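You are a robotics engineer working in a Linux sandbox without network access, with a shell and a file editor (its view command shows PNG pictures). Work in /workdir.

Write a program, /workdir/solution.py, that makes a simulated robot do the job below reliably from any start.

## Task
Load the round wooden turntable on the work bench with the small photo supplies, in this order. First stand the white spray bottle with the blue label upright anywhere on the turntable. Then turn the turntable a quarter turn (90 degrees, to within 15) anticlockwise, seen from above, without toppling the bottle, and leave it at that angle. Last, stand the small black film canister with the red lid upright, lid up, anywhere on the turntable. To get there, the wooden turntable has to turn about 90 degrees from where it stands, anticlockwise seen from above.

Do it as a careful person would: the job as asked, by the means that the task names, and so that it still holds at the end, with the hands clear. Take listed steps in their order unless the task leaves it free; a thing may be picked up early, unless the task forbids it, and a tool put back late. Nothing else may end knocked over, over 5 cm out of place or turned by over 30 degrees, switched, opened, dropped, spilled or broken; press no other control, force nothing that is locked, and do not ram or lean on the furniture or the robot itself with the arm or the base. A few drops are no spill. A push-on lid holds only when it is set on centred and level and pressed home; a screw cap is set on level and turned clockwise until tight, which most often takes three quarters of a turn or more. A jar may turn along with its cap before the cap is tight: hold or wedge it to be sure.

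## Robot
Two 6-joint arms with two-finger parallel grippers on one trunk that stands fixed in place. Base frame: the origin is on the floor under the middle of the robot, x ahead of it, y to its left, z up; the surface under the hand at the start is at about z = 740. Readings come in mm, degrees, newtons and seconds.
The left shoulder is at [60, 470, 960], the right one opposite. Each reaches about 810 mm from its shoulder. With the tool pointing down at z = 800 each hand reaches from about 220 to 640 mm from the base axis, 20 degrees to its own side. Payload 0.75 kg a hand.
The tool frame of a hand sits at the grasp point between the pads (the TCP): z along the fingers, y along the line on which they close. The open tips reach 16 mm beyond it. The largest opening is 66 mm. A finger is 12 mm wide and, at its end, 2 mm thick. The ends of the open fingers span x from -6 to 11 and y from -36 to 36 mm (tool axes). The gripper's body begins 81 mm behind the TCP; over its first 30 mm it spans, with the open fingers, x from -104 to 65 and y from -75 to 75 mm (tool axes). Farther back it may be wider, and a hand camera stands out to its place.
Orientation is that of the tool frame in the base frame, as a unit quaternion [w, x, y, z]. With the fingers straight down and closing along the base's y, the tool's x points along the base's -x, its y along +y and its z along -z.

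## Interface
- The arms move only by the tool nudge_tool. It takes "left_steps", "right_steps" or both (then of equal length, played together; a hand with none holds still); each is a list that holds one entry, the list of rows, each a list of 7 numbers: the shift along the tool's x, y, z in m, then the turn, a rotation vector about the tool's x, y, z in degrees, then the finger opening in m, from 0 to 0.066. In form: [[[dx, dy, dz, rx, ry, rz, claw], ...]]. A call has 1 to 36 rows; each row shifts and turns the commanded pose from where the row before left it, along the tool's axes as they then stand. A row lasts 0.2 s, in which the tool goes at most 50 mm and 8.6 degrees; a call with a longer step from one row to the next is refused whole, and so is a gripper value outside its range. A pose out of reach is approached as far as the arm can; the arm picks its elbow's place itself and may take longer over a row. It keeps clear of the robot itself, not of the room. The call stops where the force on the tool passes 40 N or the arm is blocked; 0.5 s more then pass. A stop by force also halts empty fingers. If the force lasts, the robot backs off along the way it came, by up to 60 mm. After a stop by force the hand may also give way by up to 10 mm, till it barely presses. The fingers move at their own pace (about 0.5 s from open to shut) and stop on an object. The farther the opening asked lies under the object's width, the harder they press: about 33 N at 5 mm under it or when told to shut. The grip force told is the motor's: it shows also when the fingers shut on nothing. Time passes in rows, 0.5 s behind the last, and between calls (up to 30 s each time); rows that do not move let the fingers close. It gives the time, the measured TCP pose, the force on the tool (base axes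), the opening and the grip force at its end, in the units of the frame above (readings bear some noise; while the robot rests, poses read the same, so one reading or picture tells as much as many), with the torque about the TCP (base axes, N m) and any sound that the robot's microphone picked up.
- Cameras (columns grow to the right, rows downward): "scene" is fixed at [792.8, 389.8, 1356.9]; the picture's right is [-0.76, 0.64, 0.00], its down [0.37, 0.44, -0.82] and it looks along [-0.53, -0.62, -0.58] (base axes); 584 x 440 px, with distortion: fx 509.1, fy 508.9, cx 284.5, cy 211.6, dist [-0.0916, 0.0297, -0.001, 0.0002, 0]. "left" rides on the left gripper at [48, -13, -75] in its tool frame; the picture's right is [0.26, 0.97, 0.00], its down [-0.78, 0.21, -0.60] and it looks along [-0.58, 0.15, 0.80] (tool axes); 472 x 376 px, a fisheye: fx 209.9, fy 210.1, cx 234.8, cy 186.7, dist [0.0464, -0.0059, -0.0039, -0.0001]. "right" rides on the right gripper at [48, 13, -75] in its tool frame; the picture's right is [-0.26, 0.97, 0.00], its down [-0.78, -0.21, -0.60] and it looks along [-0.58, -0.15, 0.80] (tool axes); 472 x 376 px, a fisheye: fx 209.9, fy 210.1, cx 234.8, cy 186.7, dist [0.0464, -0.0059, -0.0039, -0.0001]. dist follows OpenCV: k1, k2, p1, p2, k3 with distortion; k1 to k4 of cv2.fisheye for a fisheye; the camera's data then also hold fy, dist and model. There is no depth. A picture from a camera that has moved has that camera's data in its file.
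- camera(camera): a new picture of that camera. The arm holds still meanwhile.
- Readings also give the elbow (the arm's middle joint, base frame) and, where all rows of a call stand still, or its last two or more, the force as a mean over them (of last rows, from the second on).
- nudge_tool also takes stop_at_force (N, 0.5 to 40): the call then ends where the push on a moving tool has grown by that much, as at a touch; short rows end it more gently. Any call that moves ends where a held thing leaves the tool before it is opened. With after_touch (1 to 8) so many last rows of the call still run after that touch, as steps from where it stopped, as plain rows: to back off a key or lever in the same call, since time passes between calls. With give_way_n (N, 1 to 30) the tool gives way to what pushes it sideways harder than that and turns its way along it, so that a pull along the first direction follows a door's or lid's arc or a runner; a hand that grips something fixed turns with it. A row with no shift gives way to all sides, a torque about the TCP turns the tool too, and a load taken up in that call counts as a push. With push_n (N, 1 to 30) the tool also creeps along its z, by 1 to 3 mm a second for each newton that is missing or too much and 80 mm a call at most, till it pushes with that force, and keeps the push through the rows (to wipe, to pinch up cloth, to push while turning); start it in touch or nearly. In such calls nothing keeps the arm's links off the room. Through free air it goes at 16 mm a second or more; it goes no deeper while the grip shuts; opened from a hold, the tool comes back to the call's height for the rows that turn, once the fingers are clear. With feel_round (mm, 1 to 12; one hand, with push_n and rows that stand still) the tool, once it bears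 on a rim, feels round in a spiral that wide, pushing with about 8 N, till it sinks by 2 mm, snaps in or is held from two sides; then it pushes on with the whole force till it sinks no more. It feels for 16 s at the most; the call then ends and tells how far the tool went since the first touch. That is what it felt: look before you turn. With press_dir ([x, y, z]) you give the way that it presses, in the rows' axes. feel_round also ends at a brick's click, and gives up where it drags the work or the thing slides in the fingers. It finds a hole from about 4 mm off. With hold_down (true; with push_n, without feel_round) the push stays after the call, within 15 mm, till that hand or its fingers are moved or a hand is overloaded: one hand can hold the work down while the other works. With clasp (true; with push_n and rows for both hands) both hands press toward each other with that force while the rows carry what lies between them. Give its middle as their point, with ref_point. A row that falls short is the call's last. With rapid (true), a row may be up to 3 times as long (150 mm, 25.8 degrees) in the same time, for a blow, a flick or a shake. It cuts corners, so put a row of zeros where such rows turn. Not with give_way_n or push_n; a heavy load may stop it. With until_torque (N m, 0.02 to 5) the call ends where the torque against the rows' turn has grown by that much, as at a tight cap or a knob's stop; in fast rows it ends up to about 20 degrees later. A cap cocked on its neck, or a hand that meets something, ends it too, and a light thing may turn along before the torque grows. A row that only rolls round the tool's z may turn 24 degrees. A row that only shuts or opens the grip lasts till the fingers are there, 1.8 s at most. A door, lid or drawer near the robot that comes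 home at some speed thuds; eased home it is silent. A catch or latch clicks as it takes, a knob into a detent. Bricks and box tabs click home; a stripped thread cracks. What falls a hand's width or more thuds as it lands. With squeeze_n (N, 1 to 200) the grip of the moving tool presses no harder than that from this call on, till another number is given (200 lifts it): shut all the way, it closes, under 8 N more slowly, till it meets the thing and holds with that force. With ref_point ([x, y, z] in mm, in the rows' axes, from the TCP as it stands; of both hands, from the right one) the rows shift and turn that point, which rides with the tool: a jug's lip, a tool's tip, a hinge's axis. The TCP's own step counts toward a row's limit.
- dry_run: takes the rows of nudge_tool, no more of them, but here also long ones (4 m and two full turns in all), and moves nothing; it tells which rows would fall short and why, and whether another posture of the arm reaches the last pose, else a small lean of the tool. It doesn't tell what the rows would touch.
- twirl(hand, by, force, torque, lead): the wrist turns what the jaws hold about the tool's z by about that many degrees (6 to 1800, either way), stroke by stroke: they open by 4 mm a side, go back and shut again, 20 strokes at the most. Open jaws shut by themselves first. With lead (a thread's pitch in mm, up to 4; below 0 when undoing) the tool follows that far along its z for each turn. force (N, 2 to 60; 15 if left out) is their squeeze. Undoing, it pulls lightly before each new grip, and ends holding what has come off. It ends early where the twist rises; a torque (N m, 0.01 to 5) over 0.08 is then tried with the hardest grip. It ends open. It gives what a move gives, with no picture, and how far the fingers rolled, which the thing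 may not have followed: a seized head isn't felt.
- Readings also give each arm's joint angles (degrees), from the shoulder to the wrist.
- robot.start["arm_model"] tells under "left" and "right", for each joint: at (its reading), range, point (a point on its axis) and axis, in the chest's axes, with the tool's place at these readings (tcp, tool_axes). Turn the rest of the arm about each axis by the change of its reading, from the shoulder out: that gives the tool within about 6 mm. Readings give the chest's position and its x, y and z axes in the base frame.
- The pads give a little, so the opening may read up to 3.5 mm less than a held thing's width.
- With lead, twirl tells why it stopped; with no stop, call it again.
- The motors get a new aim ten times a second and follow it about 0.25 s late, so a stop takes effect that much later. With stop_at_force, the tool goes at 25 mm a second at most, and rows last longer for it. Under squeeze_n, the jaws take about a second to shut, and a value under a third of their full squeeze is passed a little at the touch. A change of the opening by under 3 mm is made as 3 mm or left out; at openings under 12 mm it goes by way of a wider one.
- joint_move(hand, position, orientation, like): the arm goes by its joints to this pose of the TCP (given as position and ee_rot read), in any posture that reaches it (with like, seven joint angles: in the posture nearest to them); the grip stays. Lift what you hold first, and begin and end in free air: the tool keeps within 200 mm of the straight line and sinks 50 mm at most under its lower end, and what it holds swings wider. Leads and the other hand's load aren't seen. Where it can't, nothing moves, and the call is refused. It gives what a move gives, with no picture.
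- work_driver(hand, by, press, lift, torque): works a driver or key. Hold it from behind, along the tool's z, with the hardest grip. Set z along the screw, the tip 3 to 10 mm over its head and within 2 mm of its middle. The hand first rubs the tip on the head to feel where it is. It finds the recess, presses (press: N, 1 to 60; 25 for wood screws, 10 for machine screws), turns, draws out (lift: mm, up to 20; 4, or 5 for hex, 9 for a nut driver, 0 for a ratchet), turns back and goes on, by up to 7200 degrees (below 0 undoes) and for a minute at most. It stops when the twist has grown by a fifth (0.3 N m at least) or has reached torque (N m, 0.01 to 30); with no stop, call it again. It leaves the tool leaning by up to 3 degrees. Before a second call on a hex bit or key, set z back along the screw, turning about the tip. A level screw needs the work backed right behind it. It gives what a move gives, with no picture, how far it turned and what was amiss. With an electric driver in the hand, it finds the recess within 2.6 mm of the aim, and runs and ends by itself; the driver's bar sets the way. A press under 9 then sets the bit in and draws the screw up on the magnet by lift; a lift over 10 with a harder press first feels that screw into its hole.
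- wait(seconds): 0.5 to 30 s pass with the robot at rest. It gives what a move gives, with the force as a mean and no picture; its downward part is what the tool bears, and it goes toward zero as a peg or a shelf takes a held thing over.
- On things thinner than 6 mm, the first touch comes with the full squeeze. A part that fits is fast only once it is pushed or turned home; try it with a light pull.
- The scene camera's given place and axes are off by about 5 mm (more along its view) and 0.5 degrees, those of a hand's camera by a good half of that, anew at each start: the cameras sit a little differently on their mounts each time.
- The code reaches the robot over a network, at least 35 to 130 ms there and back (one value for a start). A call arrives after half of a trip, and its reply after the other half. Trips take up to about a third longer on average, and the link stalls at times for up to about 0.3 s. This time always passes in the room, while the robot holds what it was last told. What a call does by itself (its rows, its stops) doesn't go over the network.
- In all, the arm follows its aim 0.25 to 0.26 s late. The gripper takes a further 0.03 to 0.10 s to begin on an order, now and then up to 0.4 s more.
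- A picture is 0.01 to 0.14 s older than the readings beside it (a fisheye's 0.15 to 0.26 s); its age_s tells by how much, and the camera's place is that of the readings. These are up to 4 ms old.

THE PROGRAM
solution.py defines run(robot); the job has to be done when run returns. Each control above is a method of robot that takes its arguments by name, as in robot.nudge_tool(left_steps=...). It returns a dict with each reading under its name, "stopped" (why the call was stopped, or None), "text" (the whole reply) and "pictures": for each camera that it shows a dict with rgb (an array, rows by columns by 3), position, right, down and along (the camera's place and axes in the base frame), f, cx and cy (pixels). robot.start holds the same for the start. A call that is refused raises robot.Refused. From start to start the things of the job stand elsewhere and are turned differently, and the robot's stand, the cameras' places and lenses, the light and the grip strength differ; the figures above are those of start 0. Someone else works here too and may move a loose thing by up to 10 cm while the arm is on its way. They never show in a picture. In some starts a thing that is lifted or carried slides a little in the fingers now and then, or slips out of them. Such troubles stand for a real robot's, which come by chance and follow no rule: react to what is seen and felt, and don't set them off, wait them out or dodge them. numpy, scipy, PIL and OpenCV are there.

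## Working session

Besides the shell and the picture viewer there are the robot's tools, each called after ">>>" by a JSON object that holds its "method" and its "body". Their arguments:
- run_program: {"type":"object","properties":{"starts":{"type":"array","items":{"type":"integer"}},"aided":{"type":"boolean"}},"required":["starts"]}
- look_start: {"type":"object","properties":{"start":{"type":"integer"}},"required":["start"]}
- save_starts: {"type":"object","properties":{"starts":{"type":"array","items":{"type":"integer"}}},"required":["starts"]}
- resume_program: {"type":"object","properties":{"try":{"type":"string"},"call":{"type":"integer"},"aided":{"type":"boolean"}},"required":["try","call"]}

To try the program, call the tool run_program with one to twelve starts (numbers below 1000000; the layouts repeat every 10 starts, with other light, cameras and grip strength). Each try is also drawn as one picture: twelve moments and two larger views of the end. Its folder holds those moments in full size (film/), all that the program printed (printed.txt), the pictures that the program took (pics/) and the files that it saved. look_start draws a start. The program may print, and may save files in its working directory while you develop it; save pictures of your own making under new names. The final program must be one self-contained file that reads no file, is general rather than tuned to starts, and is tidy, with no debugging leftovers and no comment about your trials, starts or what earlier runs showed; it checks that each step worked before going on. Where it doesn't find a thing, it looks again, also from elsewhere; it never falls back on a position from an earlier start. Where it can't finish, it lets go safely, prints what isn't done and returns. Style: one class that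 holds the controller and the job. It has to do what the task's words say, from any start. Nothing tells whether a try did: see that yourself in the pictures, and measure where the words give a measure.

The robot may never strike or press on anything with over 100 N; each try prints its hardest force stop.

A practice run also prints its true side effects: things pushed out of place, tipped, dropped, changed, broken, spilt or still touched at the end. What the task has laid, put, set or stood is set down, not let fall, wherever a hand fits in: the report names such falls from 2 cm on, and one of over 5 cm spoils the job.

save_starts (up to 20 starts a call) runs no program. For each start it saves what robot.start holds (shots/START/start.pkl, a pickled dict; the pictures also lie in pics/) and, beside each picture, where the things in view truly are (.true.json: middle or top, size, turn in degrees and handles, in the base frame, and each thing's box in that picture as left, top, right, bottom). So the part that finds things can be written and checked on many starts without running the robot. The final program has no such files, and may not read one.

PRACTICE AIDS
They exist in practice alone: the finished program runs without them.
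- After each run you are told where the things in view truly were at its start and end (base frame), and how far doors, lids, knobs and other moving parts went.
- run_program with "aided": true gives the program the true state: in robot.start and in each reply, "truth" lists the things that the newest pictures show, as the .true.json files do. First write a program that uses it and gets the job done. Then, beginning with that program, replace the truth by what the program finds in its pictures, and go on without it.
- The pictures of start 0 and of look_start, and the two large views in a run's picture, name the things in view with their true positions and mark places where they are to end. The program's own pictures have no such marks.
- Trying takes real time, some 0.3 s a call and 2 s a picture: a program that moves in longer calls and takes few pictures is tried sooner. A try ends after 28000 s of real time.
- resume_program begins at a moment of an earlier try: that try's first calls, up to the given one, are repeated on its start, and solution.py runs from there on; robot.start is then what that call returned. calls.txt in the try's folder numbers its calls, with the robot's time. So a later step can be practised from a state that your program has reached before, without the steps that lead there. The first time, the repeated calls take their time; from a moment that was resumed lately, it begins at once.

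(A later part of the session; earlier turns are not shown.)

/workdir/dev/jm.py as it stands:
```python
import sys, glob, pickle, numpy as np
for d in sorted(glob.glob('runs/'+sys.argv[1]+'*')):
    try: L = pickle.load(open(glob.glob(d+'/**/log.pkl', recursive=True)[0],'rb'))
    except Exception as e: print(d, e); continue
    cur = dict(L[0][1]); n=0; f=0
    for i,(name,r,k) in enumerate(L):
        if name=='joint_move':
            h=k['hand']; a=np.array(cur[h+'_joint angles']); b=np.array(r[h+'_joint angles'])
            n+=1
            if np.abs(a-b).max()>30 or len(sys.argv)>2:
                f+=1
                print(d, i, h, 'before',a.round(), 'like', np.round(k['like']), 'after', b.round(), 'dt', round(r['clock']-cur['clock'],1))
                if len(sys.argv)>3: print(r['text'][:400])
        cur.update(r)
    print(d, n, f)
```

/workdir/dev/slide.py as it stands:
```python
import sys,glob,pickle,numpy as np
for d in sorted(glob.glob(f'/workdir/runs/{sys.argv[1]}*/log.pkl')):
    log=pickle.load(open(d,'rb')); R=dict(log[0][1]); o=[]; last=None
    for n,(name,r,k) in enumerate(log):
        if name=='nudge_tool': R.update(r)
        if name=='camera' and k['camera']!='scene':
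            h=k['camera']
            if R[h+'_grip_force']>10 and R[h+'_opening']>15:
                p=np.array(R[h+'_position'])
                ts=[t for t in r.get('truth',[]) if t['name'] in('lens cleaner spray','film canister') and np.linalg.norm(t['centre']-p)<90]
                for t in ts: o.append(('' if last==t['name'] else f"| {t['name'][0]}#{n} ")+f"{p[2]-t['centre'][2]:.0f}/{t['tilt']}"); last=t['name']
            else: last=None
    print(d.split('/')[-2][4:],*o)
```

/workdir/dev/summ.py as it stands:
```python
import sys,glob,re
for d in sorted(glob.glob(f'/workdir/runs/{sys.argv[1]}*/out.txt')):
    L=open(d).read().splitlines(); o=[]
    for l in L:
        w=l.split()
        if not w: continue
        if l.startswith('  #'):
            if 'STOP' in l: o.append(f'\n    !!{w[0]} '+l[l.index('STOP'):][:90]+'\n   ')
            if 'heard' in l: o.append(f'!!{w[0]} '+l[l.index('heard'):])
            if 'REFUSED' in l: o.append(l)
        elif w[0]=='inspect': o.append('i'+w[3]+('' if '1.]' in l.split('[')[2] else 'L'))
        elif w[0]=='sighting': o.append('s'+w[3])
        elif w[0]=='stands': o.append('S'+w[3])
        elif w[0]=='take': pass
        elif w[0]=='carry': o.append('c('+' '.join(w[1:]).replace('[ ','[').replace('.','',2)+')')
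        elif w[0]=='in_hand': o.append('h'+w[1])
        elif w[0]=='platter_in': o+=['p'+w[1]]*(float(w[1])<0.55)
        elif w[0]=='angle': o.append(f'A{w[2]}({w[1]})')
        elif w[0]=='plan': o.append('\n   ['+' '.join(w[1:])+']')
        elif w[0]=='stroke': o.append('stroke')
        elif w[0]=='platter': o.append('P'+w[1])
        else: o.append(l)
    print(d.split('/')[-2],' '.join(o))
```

>>> {"method": "run_program", "body": {"starts": [140,141,142,143,144,145,146,147,148,149,150,151], "aided": true}}

```text
start 140: the program ran to its end; ended at 177 s after 113 calls; force stops 0; side effects: none; picture: runs/020_start140/film.png
truly, at the start (base frame, mm): lens cleaner spray middle [661.0, -131.0, 801.0], turned -32.0 degrees; turntable platter top [477.0, -265.0, 773.0], turned -135.0 degrees; wooden turntable middle [477.0, -265.0, 763.0], turned to -0.0 degrees (shut 0.0, open 360.0); film canister middle [261.0, -489.0, 765.0], turned -135.0 degrees; film canister lid middle [261.0, -489.0, 791.0], turned -135.0 degrees; wide-angle lens front cap middle [318.0, -646.0, 841.0], turned -115.0 degrees; wide-angle lens focus ring middle [318.0, -646.0, 804.0], turned to 0.0 degrees (shut 0.0, open 120.0); wide-angle lens middle [318.0, -646.0, 792.0], turned -115.0 degrees; rear lens cap middle [318.0, -646.0, 747.0], turned -115.0 degrees; lens cleaner pump head middle [661.0, -131.0, 875.0], slid to -0.0 (shut 0.0, open 5.0); clear uv filter middle [488.0, -566.0, 743.0], turned -125.0 degrees; reportage lens front cap middle [334.0, -758.0, 829.0], turned -127.0 degrees; ultra-wide lens front cap middle [219.0, -742.0, 799.0], turned -160.0 degrees; reportage lens focus ring middle [334.0, -758.0, 799.0], turned to 0.0 degrees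 (shut 0.0, open 120.0); ultra-wide lens focus ring middle [219.0, -742.0, 787.0], turned to 0.0 degrees (shut 0.0, open 120.0); reportage lens middle [334.0, -758.0, 786.0], turned -127.0 degrees
truly, at the end (base frame, mm): lens cleaner spray middle [499.0, -286.0, 834.0], turned 22.0 degrees; turntable platter top [477.0, -265.0, 773.0], turned -47.0 degrees; wooden turntable middle [477.0, -265.0, 763.0], turned to 88.4 degrees (shut 0.0, open 360.0); film canister middle [384.0, -220.0, 798.0], turned -120.0 degrees; lens cleaner pump head middle [499.0, -286.0, 908.0], slid to -0.0 (shut 0.0, open 5.0); film canister lid middle [384.0, -220.0, 824.0], turned -120.0 degrees; wide-angle lens front cap middle [318.0, -646.0, 841.0], turned -115.0 degrees; wide-angle lens focus switch middle [328.0, -611.0, 778.0], slid to 0.0 (shut 0.0, open 5.0); wide-angle lens focus ring middle [318.0, -646.0, 804.0], turned to 0.0 degrees (shut 0.0, open 120.0); wide-angle lens middle [318.0, -646.0, 792.0], turned -115.0 degrees; clear uv filter middle [488.0, -566.0, 743.0], turned -125.0 degrees; rear lens cap middle [318.0, -646.0, 747.0], turned -115.0 degrees; reportage lens front cap middle [334.0, -758.0, 829.0], turned -127.0 degrees; reportage lens focus ring middle [334.0, -758.0, 799.0], turned to 0.0 degrees (shut 0.0, open 120.0); ultra-wide lens front cap middle [219.0, -742.0, 799.0], turned -160.0 degrees; reportage lens middle [334.0, -758.0, 786.0], turned -127.0 degrees
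truly, parts that move: wooden turntable turns from 0 (shut) to 360 (open) degrees: -0 at the start, -2.3 to 89.7 on the way, 88.4 at the end; wide-angle lens focus ring turns from 0 (shut) to 120 (open) degrees: 0 at the start, 0 to 0 on the way, 0 at the end; lens cleaner pump head slides from 0 (shut) to 5 (open) mm: -0 at the start, -0 to -0 on the way, -0 at the end; reportage lens focus ring turns from 0 (shut) to 120 (open) degrees: 0 at the start, 0 to 0 on the way, 0 at the end; ultra-wide lens focus ring turns from 0 (shut) to 120 (open) degrees: 0 at the start, 0 to 0 on the way, 0 at the end; grey filter case lid turns from 0 (shut) to 125 (open) degrees: -0 at the start, -0 to -0 on the way, -0 at the end; ultra-wide lens aperture ring turns from 0 (shut) to 51 (open) degrees: 0 at the start, 0 to 0 on the way, 0 at the end; wide-angle lens focus switch slides from 0 (shut) to 5 (open) mm: 0 at the start, 0 to 0 on the way, 0 at the end

start 141: the program ran to its end; ended at 173 s after 121 calls; force stops 0; side effects: none; picture: runs/020_start141/film.png
truly, at the start (base frame, mm): lens cleaner spray middle [655.0, -112.0, 801.0], turned 24.0 degrees; turntable platter top [477.0, -194.0, 773.0], turned -135.0 degrees; wooden turntable middle [477.0, -195.0, 763.0], turned to -0.0 degrees (shut 0.0, open 360.0); film canister middle [327.0, -352.0, 765.0], turned -135.0 degrees; film canister lid middle [327.0, -352.0, 791.0], turned -135.0 degrees; wide-angle lens front cap middle [318.0, -576.0, 841.0], turned -115.0 degrees; wide-angle lens focus ring middle [318.0, -576.0, 804.0], turned to 0.0 degrees (shut 0.0, open 120.0); wide-angle lens middle [318.0, -576.0, 792.0], turned -115.0 degrees; clear uv filter middle [488.0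, -495.0, 743.0], turned -125.0 degrees; rear lens cap middle [318.0, -576.0, 747.0], turned -115.0 degrees; lens cleaner pump head middle [655.0, -112.0, 875.0], slid to -0.0 (shut 0.0, open 5.0); reportage lens front cap middle [334.0, -687.0, 829.0], turned -127.0 degrees; grey filter case lid middle [643.0, -487.0, 756.0], turned to -0.0 degrees (shut 0.0, open 125.0); grey filter case middle [643.0, -487.0, 747.0], turned -141.0 degrees; reportage lens focus ring middle [334.0, -687.0, 799.0], turned to 0.0 degrees (shut 0.0, open 120.0); dark nd filter middle [580.0, -573.0, 743.0], turned -155.0 degrees
truly, at the end (base frame, mm): lens cleaner spray middle [483.0, -227.0, 834.0], turned 86.0 degrees; turntable platter top [477.0, -194.0, 773.0], turned -47.0 degrees; wooden turntable middle [477.0, -194.0, 763.0], turned to 88.1 degrees (shut 0.0, open 360.0); film canister middle [356.0, -177.0, 798.0], turned -159.0 degrees; lens cleaner pump head middle [483.0, -227.0, 908.0], slid to -0.0 (shut 0.0, open 5.0); wide-angle lens front cap middle [318.0, -576.0, 841.0], turned -115.0 degrees; wide-angle lens focus ring middle [318.0, -576.0, 804.0], turned to 0.0 degrees (shut 0.0, open 120.0); wide-angle lens middle [318.0, -576.0, 792.0], turned -115.0 degrees; film canister lid middle [356.0, -177.0, 824.0], turned -159.0 degrees; rear lens cap middle [318.0, -576.0, 747.0], turned -115.0 degrees; clear uv filter middle [488.0, -495.0, 743.0], turned -125.0 degrees; reportage lens front cap middle [334.0, -687.0, 829.0], turned -127.0 degrees; reportage lens focus ring middle [334.0, -687.0, 799.0], turned to 0.0 degrees (shut 0.0, open 120.0); ultra-wide lens front cap middle [219.0, -672.0, 799.0], turned -160.0 degrees; reportage lens middle [334.0,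 -687.0, 786.0], turned -127.0 degrees; ultra-wide lens focus ring middle [219.0, -672.0, 787.0], turned to 0.0 degrees (shut 0.0, open 120.0)
truly, parts that move: wooden turntable turns from 0 (shut) to 360 (open) degrees: -0 at the start, -1.5 to 89.9 on the way, 88.1 at the end; wide-angle lens focus ring turns from 0 (shut) to 120 (open) degrees: 0 at the start, 0 to 0 on the way, 0 at the end; lens cleaner pump head slides from 0 (shut) to 5 (open) mm: -0 at the start, -0 to -0 on the way, -0 at the end; grey filter case lid turns from 0 (shut) to 125 (open) degrees: -0 at the start, -0 to -0 on the way, -0 at the end; reportage lens focus ring turns from 0 (shut) to 120 (open) degrees: 0 at the start, 0 to 0 on the way, 0 at the end; ultra-wide lens focus ring turns from 0 (shut) to 120 (open) degrees: 0 at the start, 0 to 0 on the way, 0 at the end; wide-angle lens focus switch slides from 0 (shut) to 5 (open) mm: 0 at the start, 0 to 0 on the way, 0 at the end; ultra-wide lens aperture ring turns from 0 (shut) to 51 (open) degrees: 0 at the start, 0 to 0 on the way, 0 at the end

start 142: the program ran to its end; ended at 170 s after 120 calls; force stops 0; side effects: none; picture: runs/020_start142/film.png
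truly, at the start (base frame, mm): lens cleaner spray middle [592.0, 420.0, 801.0], turned -170.0 degrees; turntable platter top [575.0, 150.0, 773.0], turned -90.0 degrees; wooden turntable middle [575.0, 150.0, 763.0], turned to -0.0 degrees (shut 0.0, open 360.0); film canister middle [580.0, -155.0, 765.0], turned -90.0 degrees; lens cleaner pump head middle [592.0, 420.0, 875.0], slid to -0.0 (shut 0.0, open 5.0); film canister lid middle [580.0, -155.0, 791.0], turned -90.0 degrees; dust brush middle [550.0, 600.0, 756.0], turned -90.0 degrees; wide-angle lens front cap middle [732.0, -232.0, 841.0], turned -70.0 degrees
truly, at the end (base frame, mm): lens cleaner spray middle [599.0, 148.0, 834.0], turned -107.0 degrees; turntable platter top [575.0, 150.0, 773.0], turned -1.0 degrees; wooden turntable middle [575.0, 150.0, 763.0], turned to 88.6 degrees (shut 0.0, open 360.0); film canister middle [534.0, 54.0, 798.0], turned -60.0 degrees; lens cleaner pump head middle [599.0, 148.0, 908.0], slid to -0.0 (shut 0.0, open 5.0); dust brush middle [550.0, 600.0, 756.0], turned -90.0 degrees; film canister lid middle [534.0, 54.0, 824.0], turned -60.0 degrees
truly, parts that move: wooden turntable turns from 0 (shut) to 360 (open) degrees: -0 at the start, -1.6 to 88.7 on the way, 88.6 at the end; lens cleaner pump head slides from 0 (shut) to 5 (open) mm: -0 at the start, -0 to -0 on the way, -0 at the end; grey filter case lid turns from 0 (shut) to 125 (open) degrees: -0 at the start, -0 to -0 on the way, -0 at the end; wide-angle lens focus ring turns from 0 (shut) to 120 (open) degrees: 0 at the start, 0 to 0 on the way, 0 at the end; ultra-wide lens focus ring turns from 0 (shut) to 120 (open) degrees: 0 at the start, 0 to 0 on the way, 0 at the end;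 ultra-wide lens aperture ring turns from 0 (shut) to 51 (open) degrees: 0 at the start, 0 to 0 on the way, 0 at the end; wide-angle lens focus switch slides from 0 (shut) to 5 (open) mm: 0 at the start, 0 to 0 on the way, 0 at the end

start 143: the program ran to its end; ended at 184 s after 112 calls; force stops 0; side effects: none; picture: runs/020_start143/film.png
truly, at the start (base frame, mm): lens cleaner spray middle [346.0, 307.0, 801.0], turned 81.0 degrees; turntable platter top [548.0, -18.0, 773.0], turned -45.0 degrees; wooden turntable middle [548.0, -18.0, 763.0], turned to -0.0 degrees (shut 0.0, open 360.0); film canister middle [684.0, -147.0, 765.0], turned -45.0 degrees; lens cleaner pump head middle [346.0, 307.0, 875.0], slid to -0.0 (shut 0.0, open 5.0); dust brush middle [212.0, 283.0, 756.0], turned -45.0 degrees; lens cloth middle [542.0, 327.0, 743.0], its own corners [[417.0, 314.0, 744.0], [555.0, 202.0, 743.0], [668.0, 340.0, 745.0], [529.0, 454.0, 743.0]], 100% lying open; film canister lid middle [684.0, -147.0, 791.0], turned -45.0 degrees; drying dish middle [375.0, 474.0, 761.0], turned -45.0 degrees
truly, at the end (base frame, mm): lens cleaner spray middle [541.0, -51.0, 834.0], turned 110.0 degrees; turntable platter top [548.0, -18.0, 773.0], turned 44.0 degrees; wooden turntable middle [548.0, -18.0, 763.0], turned to 89.2 degrees (shut 0.0, open 360.0); film canister middle [502.0, -111.0, 798.0], turned -2.0 degrees; drying dish middle [375.0, 474.0, 761.0], turned -45.0 degrees; dust brush middle [212.0, 283.0, 756.0], turned -45.0 degrees; lens cloth middle [542.0, 327.0, 743.0], its own corners [[417.0, 314.0, 744.0], [555.0, 202.0, 743.0], [668.0, 340.0, 745.0], [529.0, 454.0, 743.0]], 100% lying open; film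 canister lid middle [502.0, -111.0, 824.0], turned -2.0 degrees; lens cleaner pump head middle [541.0, -51.0, 908.0], slid to -0.0 (shut 0.0, open 5.0)
truly, parts that move: wooden turntable turns from 0 (shut) to 360 (open) degrees: -0 at the start, -1.2 to 89.4 on the way, 89.2 at the end; lens cleaner pump head slides from 0 (shut) to 5 (open) mm: -0 at the start, -0 to -0 on the way, -0 at the end; grey filter case lid turns from 0 (shut) to 125 (open) degrees: -0 at the start, -0 to -0 on the way, -0 at the end; wide-angle lens focus ring turns from 0 (shut) to 120 (open) degrees: 0 at the start, 0 to 0 on the way, 0 at the end; wide-angle lens focus switch slides from 0 (shut) to 5 (open) mm: 0 at the start, 0 to 0 on the way, 0 at the end

start 144: the program ran to its end; ended at 145 s after 98 calls; force stops 0; side effects: none; picture: runs/020_start144/film.png
truly, at the start (base frame, mm): lens cleaner spray middle [628.0, 420.0, 801.0], turned 126.0 degrees; turntable platter top [525.0, 50.0, 773.0], turned -90.0 degrees; wooden turntable middle [525.0, 50.0, 763.0], turned to -0.0 degrees (shut 0.0, open 360.0); film canister middle [590.0, -200.0, 765.0], turned -90.0 degrees; film canister lid middle [590.0, -200.0, 791.0], turned -90.0 degrees; lens cleaner pump head middle [628.0, 420.0, 875.0], slid to -0.0 (shut 0.0, open 5.0); dust brush middle [500.0, 500.0, 756.0], turned -90.0 degrees
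truly, at the end (base frame, mm): lens cleaner spray middle [554.0, 46.0, 834.0], turned -161.0 degrees; turntable platter top [525.0, 50.0, 773.0], turned 0.0 degrees; wooden turntable middle [525.0, 50.0, 763.0], turned to 90.0 degrees (shut 0.0, open 360.0); film canister middle [463.0, -18.0, 798.0], turned -64.0 degrees; dust brush middle [500.0, 500.0, 756.0], turned -90.0 degrees; wide-angle lens front cap middle [682.0, -332.0, 841.0], turned -70.0 degrees; wide-angle lens focus ring middle [682.0, -332.0, 804.0], turned to 0.0 degrees (shut 0.0, open 120.0); ultra-wide lens front cap middle [680.0, -470.0, 799.0], turned -115.0 degrees; wide-angle lens middle [682.0, -332.0, 792.0], turned -70.0 degrees; ultra-wide lens focus ring middle [680.0, -470.0, 787.0], turned to 0.0 degrees (shut 0.0, open 120.0); lens cleaner pump head middle [554.0, 46.0, 908.0], slid to -0.0 (shut 0.0, open 5.0); ultra-wide lens middle [680.0, -470.0, 771.0], turned -115.0 degrees; ultra-wide lens aperture ring middle [680.0, -470.0, 760.0], turned to 0.0 degrees (shut 0.0, open 51.0); film canister lid middle [463.0, -18.0, 824.0], turned -64.0 degrees
truly, parts that move: wooden turntable turns from 0 (shut) to 360 (open) degrees: -0 at the start, -1 to 90.5 on the way, 90 at the end; lens cleaner pump head slides from 0 (shut) to 5 (open) mm: -0 at the start, -0 to -0 on the way, -0 at the end; wide-angle lens focus ring turns from 0 (shut) to 120 (open) degrees: 0 at the start, 0 to 0 on the way, 0 at the end; ultra-wide lens focus ring turns from 0 (shut) to 120 (open) degrees: 0 at the start, 0 to 0 on the way, 0 at the end; ultra-wide lens aperture ring turns from 0 (shut) to 51 (open) degrees: 0 at the start, 0 to 0 on the way, 0 at the end; grey filter case lid turns from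 0 (shut) to 125 (open) degrees: -0 at the start, -0 to -0 on the way, -0 at the end; reportage lens focus ring turns from 0 (shut) to 120 (open) degrees: 0 at the start, 0 to 0 on the way, 0 at the end; wide-angle lens focus switch slides from 0 (shut) to 5 (open) mm: 0 at the start, 0 to 0 on the way, 0 at the end

start 145: the program ran to its end; ended at 132 s after 98 calls; force stops 0; side effects: none; picture: runs/020_start145/film.png
truly, at the start (base frame, mm): lens cleaner spray middle [479.0, 327.0, 801.0], turned -69.0 degrees; turntable platter top [525.0, 100.0, 773.0], turned -90.0 degrees; wooden turntable middle [525.0, 100.0, 763.0], turned to -0.0 degrees (shut 0.0, open 360.0); film canister middle [502.0, -150.0, 765.0], turned -90.0 degrees; lens cleaner pump head middle [479.0, 327.0, 875.0], slid to -0.0 (shut 0.0, open 5.0); film canister lid middle [502.0, -150.0, 791.0], turned -90.0 degrees; dust brush middle [500.0, 550.0, 756.0], turned -90.0 degrees; wide-angle lens front cap middle [682.0, -282.0, 841.0], turned -70.0 degrees; wide-angle lens focus ring middle [682.0, -282.0, 804.0], turned to 0.0 degrees (shut 0.0, open 120.0)
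truly, at the end (base frame, mm): lens cleaner spray middle [548.0, 102.0, 834.0], turned 3.0 degrees; turntable platter top [525.0, 100.0, 773.0], turned 0.0 degrees; wooden turntable middle [525.0, 100.0, 763.0], turned to 90.1 degrees (shut 0.0, open 360.0); film canister middle [453.0, 37.0, 798.0], turned -62.0 degrees; dust brush middle [500.0, 550.0, 756.0], turned -90.0 degrees; lens cleaner pump head middle [548.0, 102.0, 908.0], slid to -0.0 (shut 0.0, open 5.0); wide-angle lens front cap middle [682.0, -282.0, 841.0], turned -70.0 degrees; ultra-wide lens front cap middle [680.0, -420.0, 799.0], turned -115.0 degrees; ultra-wide lens focus ring middle [680.0, -420.0, 787.0], turned to 0.0 degrees (shut 0.0, open 120.0); wide-angle lens focus ring middle [682.0, -282.0, 804.0], turned to 0.0 degrees (shut 0.0, open 120.0); ultra-wide lens middle [680.0, -420.0, 771.0], turned -115.0 degrees; film canister lid middle [453.0, 37.0, 824.0], turned -62.0 degrees; wide-angle lens middle [682.0, -282.0, 792.0], turned -70.0 degrees; ultra-wide lens aperture ring middle [680.0, -420.0, 760.0], turned to 0.0 degrees (shut 0.0, open 51.0)
truly, parts that move: wooden turntable turns from 0 (shut) to 360 (open) degrees: -0 at the start, -0.6 to 90.9 on the way, 90.1 at the end; lens cleaner pump head slides from 0 (shut) to 5 (open) mm: -0 at the start, -0 to -0 on the way, -0 at the end; wide-angle lens focus ring turns from 0 (shut) to 120 (open) degrees: 0 at the start, 0 to 0 on the way, 0 at the end; grey filter case lid turns from 0 (shut) to 125 (open) degrees: -0 at the start, -0 to -0 on the way, -0 at the end; reportage lens focus ring turns from 0 (shut) to 120 (open) degrees: 0 at the start, 0 to 0 on the way, 0 at the end; ultra-wide lens focus ring turns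 from 0 (shut) to 120 (open) degrees: 0 at the start, 0 to 0 on the way, 0 at the end; ultra-wide lens aperture ring turns from 0 (shut) to 51 (open) degrees: 0 at the start, 0 to 0 on the way, 0 at the end; wide-angle lens focus switch slides from 0 (shut) to 5 (open) mm: 0 at the start, 0 to 0 on the way, 0 at the end

start 146: the program ran to its end; ended at 134 s after 100 calls; force stops 0; side effects: none; picture: runs/020_start146/film.png
truly, at the start (base frame, mm): lens cleaner spray middle [613.0, -49.0, 801.0], turned -53.0 degrees; turntable platter top [477.0, -265.0, 773.0], turned -135.0 degrees; wooden turntable middle [477.0, -265.0, 763.0], turned to -0.0 degrees (shut 0.0, open 360.0); film canister middle [363.0, -505.0, 765.0], turned -135.0 degrees; film canister lid middle [363.0, -505.0, 791.0], turned -135.0 degrees; wide-angle lens front cap middle [318.0, -646.0, 841.0], turned -115.0 degrees; wide-angle lens focus ring middle [318.0, -646.0, 804.0], turned to 0.0 degrees (shut 0.0, open 120.0); wide-angle lens middle [318.0, -646.0, 792.0], turned -115.0 degrees; clear uv filter middle [488.0, -566.0, 743.0], turned -125.0 degrees; rear lens cap middle [318.0, -646.0, 747.0], turned -115.0 degrees
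truly, at the end (base frame, mm): lens cleaner spray middle [487.0, -292.0, 834.0], turned 7.0 degrees; turntable platter top [477.0, -265.0, 773.0], turned -46.0 degrees; wooden turntable middle [477.0, -265.0, 763.0], turned to 89.0 degrees (shut 0.0, open 360.0); film canister middle [377.0, -295.0, 798.0], turned -102.0 degrees; lens cleaner pump head middle [487.0, -292.0, 908.0], slid to -0.0 (shut 0.0, open 5.0); film canister lid middle [377.0, -295.0, 824.0], turned -102.0 degrees; wide-angle lens front cap middle [318.0, -646.0, 841.0], turned -115.0 degrees; wide-angle lens focus ring middle [318.0, -646.0, 804.0], turned to 0.0 degrees (shut 0.0, open 120.0); wide-angle lens middle [318.0, -646.0, 792.0], turned -115.0 degrees; clear uv filter middle [488.0, -566.0, 743.0], turned -125.0 degrees; rear lens cap middle [318.0, -646.0, 747.0], turned -115.0 degrees; reportage lens front cap middle [334.0, -758.0, 829.0], turned -127.0 degrees; reportage lens focus ring middle [334.0, -758.0, 799.0], turned to 0.0 degrees (shut 0.0, open 120.0); ultra-wide lens front cap middle [219.0, -742.0, 799.0], turned -160.0 degrees; reportage lens middle [334.0, -758.0, 786.0], turned -127.0 degrees; ultra-wide lens middle [219.0, -742.0, 771.0], turned -160.0 degrees
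truly, parts that move: wooden turntable turns from 0 (shut) to 360 (open) degrees: -0 at the start, -4.1 to 89.9 on the way, 89 at the end; wide-angle lens focus ring turns from 0 (shut) to 120 (open) degrees: 0 at the start, 0 to 0 on the way, 0 at the end; lens cleaner pump head slides from 0 (shut) to 5 (open) mm: -0 at the start, -0 to -0 on the way, -0 at the end; grey filter case lid turns from 0 (shut) to 125 (open) degrees: -0 at the start, -0 to -0 on the way, -0 at the end; reportage lens focus ring turns from 0 (shut) to 120 (open) degrees: 0 at the start, 0 to 0 on the way, 0 at the end; ultra-wide lens focus ring turns from 0 (shut) to 120 (open) degrees: 0 at the start, 0 to 0 on the way, 0 at the end; wide-angle lens focus switch slides from 0 (shut) to 5 (open) mm: 0 at the start, 0 to 0 on the way, 0 at the end

start 147: the program ran to its end; ended at 148 s after 98 calls; force stops 0; side effects: none; picture: runs/020_start147/film.png
truly, at the start (base frame, mm): lens cleaner spray middle [414.0, 458.0, 801.0], turned -73.0 degrees; turntable platter top [525.0, 100.0, 773.0], turned -90.0 degrees; wooden turntable middle [525.0, 100.0, 763.0], turned to -0.0 degrees (shut 0.0, open 360.0); film canister middle [530.0, -97.0, 765.0], turned -90.0 degrees; lens cleaner pump head middle [414.0, 458.0, 875.0], slid to -0.0 (shut 0.0, open 5.0); film canister lid middle [530.0, -97.0, 791.0], turned -90.0 degrees; dust brush middle [500.0, 550.0, 756.0], turned -90.0 degrees; wide-angle lens front cap middle [682.0, -282.0, 841.0], turned -70.0 degrees
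truly, at the end (base frame, mm): lens cleaner spray middle [550.0, 99.0, 834.0], turned 4.0 degrees; turntable platter top [525.0, 100.0, 773.0], turned -5.0 degrees; wooden turntable middle [525.0, 100.0, 763.0], turned to 85.1 degrees (shut 0.0, open 360.0); film canister middle [460.0, 35.0, 798.0], turned -118.0 degrees; dust brush middle [500.0, 550.0, 756.0], turned -90.0 degrees; lens cleaner pump head middle [550.0, 99.0, 908.0], slid to -0.0 (shut 0.0, open 5.0); wide-angle lens front cap middle [682.0, -282.0, 841.0], turned -70.0 degrees; ultra-wide lens front cap middle [680.0, -420.0, 799.0], turned -115.0 degrees; ultra-wide lens focus ring middle [680.0, -420.0, 787.0], turned to 0.0 degrees (shut 0.0, open 120.0); wide-angle lens focus ring middle [682.0, -282.0, 804.0], turned to 0.0 degrees (shut 0.0, open 120.0); ultra-wide lens middle [680.0, -420.0, 771.0], turned -115.0 degrees; wide-angle lens middle [682.0, -282.0, 792.0], turned -70.0 degrees; film canister lid middle [460.0, 35.0, 824.0], turned -118.0 degrees; ultra-wide lens aperture ring middle [680.0, -420.0, 760.0], turned to 0.0 degrees (shut 0.0, open 51.0); rear lens cap middle [680.0, -420.0, 747.0], turned -115.0 degrees
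truly, parts that move: wooden turntable turns from 0 (shut) to 360 (open) degrees: -0 at the start, -1 to 85.8 on the way, 85.1 at the end; lens cleaner pump head slides from 0 (shut) to 5 (open) mm: -0 at the start, -0 to -0 on the way, -0 at the end; ultra-wide lens focus ring turns from 0 (shut) to 120 (open) degrees: 0 at the start, 0 to 0 on the way, 0 at the end; wide-angle lens focus ring turns from 0 (shut) to 120 (open) degrees: 0 at the start, 0 to 0 on the way, 0 at the end; ultra-wide lens aperture ring turns from 0 (shut) to 51 (open) degrees: 0 at the start, 0 to 0 on the way, 0 at the end; grey filter case lid turns from 0 (shut) to 125 (open) degrees: -0 at the start, -0 to -0 on the way, -0 at the end; wide-angle lens focus switch slides from 0 (shut) to 5 (open) mm: 0 at the start, 0 to 0 on the way, 0 at the end; reportage lens focus ring turns from 0 (shut) to 120 (open) degrees: 0 at the start, 0 to 0 on the way, 0 at the end

start 148: the program ran to its end; ended at 160 s after 109 calls; force stops 0; side effects: none; picture: runs/020_start148/film.png
truly, at the start (base frame, mm): lens cleaner spray middle [621.0, 424.0, 801.0], turned 78.0 degrees; turntable platter top [525.0, 50.0, 773.0], turned -90.0 degrees; wooden turntable middle [525.0, 50.0, 763.0], turned to -0.0 degrees (shut 0.0, open 360.0); film canister middle [633.0, -200.0, 765.0], turned -90.0 degrees; lens cleaner pump head middle [621.0, 424.0, 875.0], slid to -0.0 (shut 0.0, open 5.0); dust brush middle [500.0, 500.0, 756.0], turned -90.0 degrees; film canister lid middle [633.0, -200.0, 791.0], turned -90.0 degrees; lens cloth middle [765.0, 298.0, 743.0], its own corners [[666.0, 377.0, 744.0], [685.0, 200.0, 743.0], [863.0, 218.0, 745.0], [845.0, 397.0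, 743.0]], 100% lying open; wide-angle lens front cap middle [682.0, -332.0, 841.0], turned -70.0 degrees
truly, at the end (base frame, mm): lens cleaner spray middle [552.0, 50.0, 834.0], turned 126.0 degrees; turntable platter top [525.0, 50.0, 773.0], turned -2.0 degrees; wooden turntable middle [525.0, 50.0, 763.0], turned to 88.2 degrees (shut 0.0, open 360.0); film canister middle [463.0, -24.0, 798.0], turned -66.0 degrees; dust brush middle [500.0, 500.0, 756.0], turned -90.0 degrees; wide-angle lens front cap middle [682.0, -332.0, 841.0], turned -70.0 degrees; wide-angle lens focus ring middle [682.0, -332.0, 804.0], turned to 0.0 degrees (shut 0.0, open 120.0); ultra-wide lens front cap middle [680.0, -470.0, 799.0], turned -115.0 degrees; wide-angle lens middle [682.0, -332.0, 792.0], turned -70.0 degrees; lens cleaner pump head middle [552.0, 50.0, 908.0], slid to -0.0 (shut 0.0, open 5.0); ultra-wide lens focus ring middle [680.0, -470.0, 787.0], turned to 0.0 degrees (shut 0.0, open 120.0); ultra-wide lens middle [680.0, -470.0, 771.0], turned -115.0 degrees; film canister lid middle [463.0, -24.0, 824.0], turned -66.0 degrees; ultra-wide lens aperture ring middle [680.0, -470.0, 760.0], turned to 0.0 degrees (shut 0.0, open 51.0)
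truly, parts that move: wooden turntable turns from 0 (shut) to 360 (open) degrees: -0 at the start, -0.2 to 88.2 on the way, 88.2 at the end; lens cleaner pump head slides from 0 (shut) to 5 (open) mm: -0 at the start, -0 to -0 on the way, -0 at the end; wide-angle lens focus ring turns from 0 (shut) to 120 (open) degrees: 0 at the start, 0 to 0 on the way, 0 at the end; ultra-wide lens focus ring turns from 0 (shut) to 120 (open) degrees: 0 at the start, 0 to 0 on the way, 0 at the end; ultra-wide lens aperture ring turns from 0 (shut) to 51 (open) degrees: 0 at the start, 0 to 0 on the way, 0 at the end; grey filter case lid turns from 0 (shut) to 125 (open) degrees: -0 at the start, -0 to -0 on the way, -0 at the end; reportage lens focus ring turns from 0 (shut) to 120 (open) degrees: 0 at the start, 0 to 0 on the way, 0 at the end; wide-angle lens focus switch slides from 0 (shut) to 5 (open) mm: 0 at the start, 0 to 0 on the way, 0 at the end

start 149: the program ran to its end; ended at 135 s after 95 calls; force stops 0; side effects: none; picture: runs/020_start149/film.png
truly, at the start (base frame, mm): lens cleaner spray middle [387.0, 157.0, 801.0], turned 33.0 degrees; turntable platter top [548.0, -17.0, 773.0], turned -45.0 degrees; wooden turntable middle [548.0, -17.0, 763.0], turned to -0.0 degrees (shut 0.0, open 360.0); film canister middle [703.0, -165.0, 765.0], turned -45.0 degrees; lens cleaner pump head middle [387.0, 157.0, 875.0], slid to -0.0 (shut 0.0, open 5.0); dust brush middle [212.0, 283.0, 756.0], turned -45.0 degrees; lens cloth middle [542.0, 328.0, 743.0], its own corners [[416.0, 314.0, 744.0], [555.0, 202.0, 743.0], [668.0, 340.0, 745.0], [529.0, 454.0, 743.0]], 100% lying open
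truly, at the end (base frame, mm): lens cleaner spray middle [590.0, -18.0, 834.0], turned 86.0 degrees; turntable platter top [548.0, -17.0, 773.0], turned 40.0 degrees; wooden turntable middle [548.0, -17.0, 763.0], turned to 85.1 degrees (shut 0.0, open 360.0); film canister middle [480.0, -87.0, 798.0], turned -19.0 degrees; drying dish middle [375.0, 474.0, 761.0], turned -45.0 degrees; dust brush middle [212.0, 283.0, 756.0], turned -45.0 degrees; silica gel jar lid middle [502.0, 615.0, 840.0], turned -30.0 degrees; lens cloth middle [542.0, 328.0, 743.0], its own corners [[416.0, 314.0, 744.0], [555.0, 202.0, 743.0], [668.0, 340.0, 745.0], [529.0, 454.0, 743.0]], 100% lying open; silica gel jar middle [502.0, 615.0, 792.0], turned -30.0 degrees; film canister lid middle [480.0, -87.0, 824.0], turned -19.0 degrees
truly, parts that move: wooden turntable turns from 0 (shut) to 360 (open) degrees: -0 at the start, -2.3 to 87.2 on the way, 85.1 at the end; lens cleaner pump head slides from 0 (shut) to 5 (open) mm: -0 at the start, -0 to -0 on the way, -0 at the end; grey filter case lid turns from 0 (shut) to 125 (open) degrees: -0 at the start, -0 to -0 on the way, -0 at the end; wide-angle lens focus ring turns from 0 (shut) to 120 (open) degrees: 0 at the start, 0 to 0 on the way, 0 at the end; ultra-wide lens focus ring turns from 0 (shut) to 120 (open) degrees: 0 at the start, 0 to 0 on the way, 0 at the end; reportage lens focus ring turns from 0 (shut) to 120 (open) degrees: 0 at the start, 0 to 0 on the way, 0 at the end; wide-angle lens focus switch slides from 0 (shut) to 5 (open) mm: 0 at the start, 0 to 0 on the way, 0 at the end

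start 150: the program ran to its end; ended at 139 s after 96 calls; force stops 0; side effects: none; picture: runs/020_start150/film.png
truly, at the start (base frame, mm): lens cleaner spray middle [661.0, -131.0, 801.0], turned -32.0 degrees; turntable platter top [477.0, -265.0, 773.0], turned -135.0 degrees; wooden turntable middle [477.0, -265.0, 763.0], turned to -0.0 degrees (shut 0.0, open 360.0); film canister middle [261.0, -489.0, 765.0], turned -135.0 degrees; film canister lid middle [261.0, -489.0, 791.0], turned -135.0 degrees; wide-angle lens front cap middle [318.0, -646.0, 841.0], turned -115.0 degrees; wide-angle lens focus ring middle [318.0, -646.0, 804.0], turned to 0.0 degrees (shut 0.0, open 120.0); wide-angle lens middle [318.0, -646.0, 792.0], turned -115.0 degrees; rear lens cap middle [318.0, -646.0, 747.0], turned -115.0 degrees; clear uv filter middle [488.0, -566.0, 743.0], turned -125.0 degrees; ultra-wide lens front cap middle [219.0, -742.0, 799.0], turned -160.0 degrees; reportage lens front cap middle [334.0, -758.0, 829.0], turned -127.0 degrees; ultra-wide lens focus ring middle [219.0, -742.0, 787.0], turned to 0.0 degrees (shut 0.0, open 120.0)
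truly, at the end (base frame, mm): lens cleaner spray middle [500.0, -280.0, 834.0], turned 26.0 degrees; turntable platter top [477.0, -265.0, 773.0], turned -44.0 degrees; wooden turntable middle [477.0, -265.0, 763.0], turned to 91.1 degrees (shut 0.0, open 360.0); film canister middle [443.0, -371.0, 798.0], turned 154.0 degrees; film canister lid middle [443.0, -371.0, 824.0], turned 154.0 degrees; lens cleaner pump head middle [500.0, -280.0, 908.0], slid to -0.0 (shut 0.0, open 5.0); wide-angle lens front cap middle [318.0, -646.0, 841.0], turned -115.0 degrees; wide-angle lens focus switch middle [328.0, -611.0, 778.0], slid to 0.0 (shut 0.0, open 5.0); wide-angle lens focus ring middle [318.0, -646.0, 804.0], turned to 0.0 degrees (shut 0.0, open 120.0); wide-angle lens middle [318.0, -646.0, 792.0], turned -115.0 degrees; clear uv filter middle [488.0, -566.0, 743.0], turned -125.0 degrees; rear lens cap middle [318.0, -646.0, 747.0], turned -115.0 degrees; reportage lens front cap middle [334.0, -758.0, 829.0], turned -127.0 degrees; reportage lens focus ring middle [334.0, -758.0, 799.0], turned to 0.0 degrees (shut 0.0, open 120.0); ultra-wide lens front cap middle [219.0, -742.0, 799.0], turned -160.0 degrees; reportage lens middle [334.0, -758.0, 786.0], turned -127.0 degrees
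truly, parts that move: wooden turntable turns from 0 (shut) to 360 (open) degrees: -0 at the start, -3.6 to 91.1 on the way, 91.1 at the end; wide-angle lens focus ring turns from 0 (shut) to 120 (open) degrees: 0 at the start, 0 to 0 on the way, 0 at the end; ultra-wide lens focus ring turns from 0 (shut) to 120 (open) degrees: 0 at the start, 0 to 0 on the way, 0 at the end; lens cleaner pump head slides from 0 (shut) to 5 (open) mm: -0 at the start, -0 to -0 on the way, -0 at the end; grey filter case lid turns from 0 (shut) to 125 (open) degrees: -0 at the start, -0 to -0 on the way, -0 at the end; reportage lens focus ring turns from 0 (shut) to 120 (open) degrees: 0 at the start, 0 to 0 on the way, 0 at the end; ultra-wide lens aperture ring turns from 0 (shut) to 51 (open) degrees: 0 at the start, 0 to 0 on the way, 0 at the end; wide-angle lens focus switch slides from 0 (shut) to 5 (open) mm: 0 at the start, 0 to 0 on the way, 0 at the end

start 151: the program ran to its end; ended at 175 s after 123 calls; force stops 0; side effects: none; picture: runs/020_start151/film.png
truly, at the start (base frame, mm): lens cleaner spray middle [655.0, -112.0, 801.0], turned 24.0 degrees; turntable platter top [477.0, -194.0, 773.0], turned -135.0 degrees; wooden turntable middle [477.0, -195.0, 763.0], turned to -0.0 degrees (shut 0.0, open 360.0); film canister middle [327.0, -352.0, 765.0], turned -135.0 degrees; wide-angle lens front cap middle [318.0, -576.0, 841.0], turned -115.0 degrees; film canister lid middle [327.0, -352.0, 791.0], turned -135.0 degrees; wide-angle lens focus ring middle [318.0, -576.0, 804.0], turned to 0.0 degrees (shut 0.0, open 120.0); wide-angle lens middle [318.0, -576.0, 792.0], turned -115.0 degrees; clear uv filter middle [488.0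, -495.0, 743.0], turned -125.0 degrees; left cupboard door middle [610.0, -695.0, 990.0], turned to 0.0 degrees (shut 0.0, open 125.0); reportage lens front cap middle [334.0, -687.0, 829.0], turned -127.0 degrees; rear lens cap middle [318.0, -576.0, 747.0], turned -115.0 degrees; reportage lens focus ring middle [334.0, -687.0, 799.0], turned to 0.0 degrees (shut 0.0, open 120.0); grey filter case lid middle [643.0, -487.0, 756.0], turned to -0.0 degrees (shut 0.0, open 125.0); dark nd filter middle [580.0, -573.0, 743.0], turned -155.0 degrees; reportage lens middle [334.0, -687.0, 786.0], turned -127.0 degrees
truly, at the end (base frame, mm): lens cleaner spray middle [485.0, -226.0, 834.0], turned 87.0 degrees; turntable platter top [477.0, -194.0, 773.0], turned -45.0 degrees; wooden turntable middle [477.0, -194.0, 763.0], turned to 89.9 degrees (shut 0.0, open 360.0); film canister middle [383.0, -250.0, 798.0], turned -140.0 degrees; film canister lid middle [383.0, -250.0, 824.0], turned -140.0 degrees; lens cleaner pump head middle [485.0, -226.0, 908.0], slid to -0.0 (shut 0.0, open 5.0); wide-angle lens front cap middle [318.0, -576.0, 841.0], turned -115.0 degrees; wide-angle lens focus ring middle [318.0, -576.0, 804.0], turned to 0.0 degrees (shut 0.0, open 120.0); wide-angle lens focus switch middle [328.0, -540.0, 778.0], slid to 0.0 (shut 0.0, open 5.0); wide-angle lens middle [318.0, -576.0, 792.0], turned -115.0 degrees; rear lens cap middle [318.0, -576.0, 747.0], turned -115.0 degrees; clear uv filter middle [488.0, -495.0, 743.0], turned -125.0 degrees; reportage lens front cap middle [334.0, -687.0, 829.0], turned -127.0 degrees; reportage lens focus ring middle [334.0, -687.0, 799.0], turned to 0.0 degrees (shut 0.0, open 120.0); ultra-wide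 lens front cap middle [219.0, -672.0, 799.0], turned -160.0 degrees; reportage lens middle [334.0, -687.0, 786.0], turned -127.0 degrees
truly, parts that move: wooden turntable turns from 0 (shut) to 360 (open) degrees: -0 at the start, -1.7 to 89.9 on the way, 89.9 at the end; wide-angle lens focus ring turns from 0 (shut) to 120 (open) degrees: 0 at the start, 0 to 0 on the way, 0 at the end; left cupboard door turns from 0 (shut) to 125 (open) degrees: 0 at the start, 0 to 0 on the way, 0 at the end; reportage lens focus ring turns from 0 (shut) to 120 (open) degrees: 0 at the start, 0 to 0 on the way, 0 at the end; grey filter case lid turns from 0 (shut) to 125 (open) degrees: -0 at the start, -0 to -0 on the way, -0 at the end; lens cleaner pump head slides from 0 (shut) to 5 (open) mm: -0 at the start, -0 to -0 on the way, -0 at the end; wide-angle lens focus switch slides from 0 (shut) to 5 (open) mm: 0 at the start, 0 to 0 on the way, 0 at the end
```

```bash
cd /workdir; cp dev/final_v6.py solution.py; python3 dev/slide.py 020; python3 dev/summ.py 020 | tr -s ' '; python3 dev/jm.py 020 | awk '$3>0'
```

```text
start140 | l#17 9/0 9/2 9/2 4/2 4/1 | f#87 30/0 30/2 31/2 32/2 32/1
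start141 | l#17 5/0 5/3 4/3 3/2 6/3 | f#94 12/1 13/1 13/1 9/4 8/1
start142 | l#17 12/0 | l#36 13/1 12/2 12/2 12/1 12/1 | f#94 1/3 2/5 2/5 6/4 6/3
start143 | l#16 5/1 6/3 7/2 3/3 3/2 | f#78 25/0 26/3 25/3 | l#84 35/0 | f#84 27/2 | l#94 -10/0 | f#94 26/0
start144 | l#15 6/0 6/2 7/2 7/3 6/2 | f#69 12/1 13/2 13/2 12/2 12/2
start145 | l#17 2/0 28/1 27/1 26/3 26/3 | f#70 4/0 4/2 4/2 2/2 2/2
start146 | l#17 -3/0 -4/2 -4/2 0/4 2/1 | f#71 6/0 5/1 4/1 5/2 5/0
start147 | l#17 13/1 14/3 13/3 17/3 17/1 | f#71 11/0 12/2 12/2 10/2 10/2
start148 | l#17 19/0 18/2 18/2 19/1 18/1 | f#78 7/2 7/3 7/3 8/2 8/2
start149 | l#15 -1/0 -0/2 1/2 -2/1 -2/0 | f#67 21/0 22/2 22/2 19/1 18/2
start150 | l#15 7/0 6/3 7/3 3/1 2/0 | f#69 7/0 8/2 11/2 10/1
start151 | l#18 -5/0 -5/1 -5/1 -7/3 -3/4 | f#94 14/0 13/1 13/1 12/2 12/2
020_start140 s0.77 
 [right 40 0 66 66.0 2.4] i0.8 i0.8 i0.73 c([-15 -26] -30 24 0.8) h0.95/66 h0.93/66 h0.72/66 i0.86 A-0.5(0.84) stroke A84.5(0.82) stroke A90.0(0.83) S i0.82 s0.86 
 [right 0 0 52 66.0 10.8] i0.91 i0.92 i0.91 c([-85 47] -30 24 3.0) h0.83/56 h0.85/52 h0.65/56 i0.69 i0.31L A89.0(0.76) S i0.83 S i0.75 Done.
020_start141 s0.77 
 [right 40 0 66 66.0 2.2] i0.67 i0.61L i0.68 i0.64 c([-12 -28] -29 24 1.6) h0.70/66 h0.71/66 h0.58/66 i0.77 A0.0(0.85) stroke A83.0(0.82) stroke A90.0(0.81) S i0.8 s0.85 
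 [right 20 40 34 66.0 4.3] i0.75 i0.84 i0.84 c([-109 8] 0 24 1.3) h0.84/34 h0.82/34 h0.67/36 i0.69 i0.4L A88.0(0.76) S i0.8 S i0.76 Done.
020_start142 s0.67 
 [left 30 0 82 66.0 2.6] i0.81 i0.81 i0.73 c([8 -29] 0 24 0.0) 
 !!#18 STOP stopped in row 7 (left hand): the held thing left the tool; the commanded pose is now
 i0.8 s0.7 
 [left 30 0 82 66.0 2.6] i0.82 i0.79 i0.68 c([8 -29] 0 24 0.0) h0.97/82 h0.97/82 h0.83/80 i0.78 A0.0(0.79) stroke A89.0(0.75) S i0.67 i0.34L s0.73 
 [right 45 -20 34 66.0 6.2] i0.88 i0.9 i0.89 c([-30 -104] 0 24 4.2) h0.97/34 h0.97/34 h0.77/34 i0.82 A88.5(0.67) S i0.69 i0.37L S i0.64 i0.58L Done.
020_start143 s0.63 
 [left 40 40 66 66.0 5.8] i0.72 i0.81 i0.78 c([-31 0] 0 24 2.2) h0.94/66 h0.93/66 h0.54/68 i0.75 A0.0(0.64) stroke A86.5(0.66) S i0.29 i0.4L i0.29 i0.37L i0.88 s0.63 
 [right 40 0 52 66.0 23.3] i0.8 i0.86 i0.86 c([-40 -95] 29 24 8.8) h0.95/52 h0.97/52 h0.93/52 i0.8 A89.0(0.64) S i0.31 i0.39L i0.25 i0.35L i0.85 S i0.33 i0.35L i0.36 i0.37L i0.7 i0.25L Done.
020_start144 s0.72 
 [left 40 -20 66 66.0 2.5] i0.82 i0.81 i0.79 c([3 -30] 0 24 0.0) h0.86/66 h0.84/66 h0.80/66 i0.79 A0.5(0.63) stroke A90.0(0.57) S i0.55 i0.47L s0.83 
 [right 30 0 34 66.0 0.0] i0.92 i0.91 i0.9 c([-63 -71] 0 24 0.0) h0.97/34 h0.97/34 h0.94/34 i0.78 A90.0(0.57) S i0.55 i0.44L i0.53 i0.43L i0.81 S i0.75 Done.
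020_start145 s0.73 
 [left 45 -30 58 66.0 3.2] i0.71 i0.77 i0.78 c([6 -29] -29 24 0.8) h0.59/86 h0.60/86 h0.51/86 i0.75 A0.5(0.82) stroke A90.0(0.76) S i0.82 s0.74 
 [right 30 -10 34 66.0 0.8] i0.89 i0.92 i0.93 c([-59 -74] 0 24 0.0) h0.98/34 h0.99/34 h0.77/34 i0.76 A90.0(0.68) S i0.83 S i0.61 i0.45L Done.
020_start146 s0.72 
 [right 45 -10 58 66.0 2.4] i0.71 i0.78 i0.75 c([-14 -26] -29 24 1.6) h0.90/58 h0.88/58 h0.67/62 i0.86 A-2.5(0.83) stroke A90.0(0.8) S i0.77 s0.83 
 [right 30 -30 34 66.0 2.6] i0.86 i0.89 i0.89 c([-85 -42] -30 24 1.1) h0.93/34 h0.92/34 h0.86/36 i0.79 S i0.79 A90.0(0.7) S i0.77 S i0.78 Done.
020_start147 s0.67 
 [left 35 -30 74 66.0 3.6] i0.77 i0.8 i0.76 c([6 -29] 0 24 0.0) h0.94/74 h0.92/74 h0.78/74 i0.78 A0.0(0.6) stroke A85.5(0.54) S i0.61 i0.29L s0.78 
 [right 30 40 34 66.0 2.2] i0.69 i0.53L i0.8 i0.79 c([-59 -74] 0 24 0.0) h0.92/34 h0.88/34 h0.70/38 i0.77 A85.0(0.58) S i0.62 i0.28L S i0.63 i0.48L Done.
020_start148 s0.65 
 [left 30 0 82 66.0 2.6] i0.84 i0.86 i0.77 c([3 -30] 0 24 0.0) h0.94/82 h0.94/82 h0.65/82 i0.78 A1.0(0.64) stroke A88.0(0.61) S i0.5 i0.32L i0.44 i0.35L i0.79 s0.78 
 [right 30 0 34 66.0 0.0] i0.9 i0.89 i0.9 c([-63 -71] 0 24 0.0) h0.97/34 h0.95/34 h0.89/34 i0.8 A88.0(0.59) S i0.53 i0.42L i0.52 i0.36L i0.78 S i0.72 Done.
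020_start149 s0.55 
 [right 60 -20 58 66.0 4.0] i0.73 i0.78 i0.78 c([-1 -30] -30 24 0.8) h0.84/58 h0.76/56 h0.68/56 i0.66 i0.56L A0.0(0.79) stroke A85.0(0.78) S i0.72 s0.73 
 [right 55 20 52 50.0 11.3] i0.92 i0.92 i0.9 c([-69 -65] 29 24 1.2) h0.96/52 h0.97/52 h0.80/52 i0.88 A85.0(0.71) S i0.74 S i0.7 Done.
020_start150 s0.59 
 [right 40 0 66 66.0 2.3] i0.75 i0.75 i0.67 c([-15 -26] -29 24 1.0) h0.93/66 h0.89/66 h0.72/66 i0.84 A-2.0(0.81) stroke A89.5(0.75) S i0.77 s0.85 
 [right -25 0 34 66.0 7.6] i0.79 i0.93 i0.94 c([-25 -102] -89 24 3.9) h0.90/30 h0.71/54 i0.81 A91.0(0.7) S i0.77 S i0.74 Done.
020_start151 s0.62 
 [right 40 0 66 66.0 2.3] i0.67 i0.56L i0.71 i0.65 c([-12 -28] -29 24 1.2) h0.59/66 h0.56/66 h0.32/66 i0.79 A0.0(0.79) stroke A83.0(0.74) stroke A90.0(0.73) S i0.67 i0.64L s0.87 
 [right 30 40 34 66.0 4.0] i0.76 i0.82 i0.82 c([-79 -52] 30 24 2.0) h0.83/34 h0.79/34 h0.80/34 i0.73 A90.0(0.74) S i0.68 i0.65L S i0.53 i0.6L i0.53 i0.6L i0.76 Done.
```

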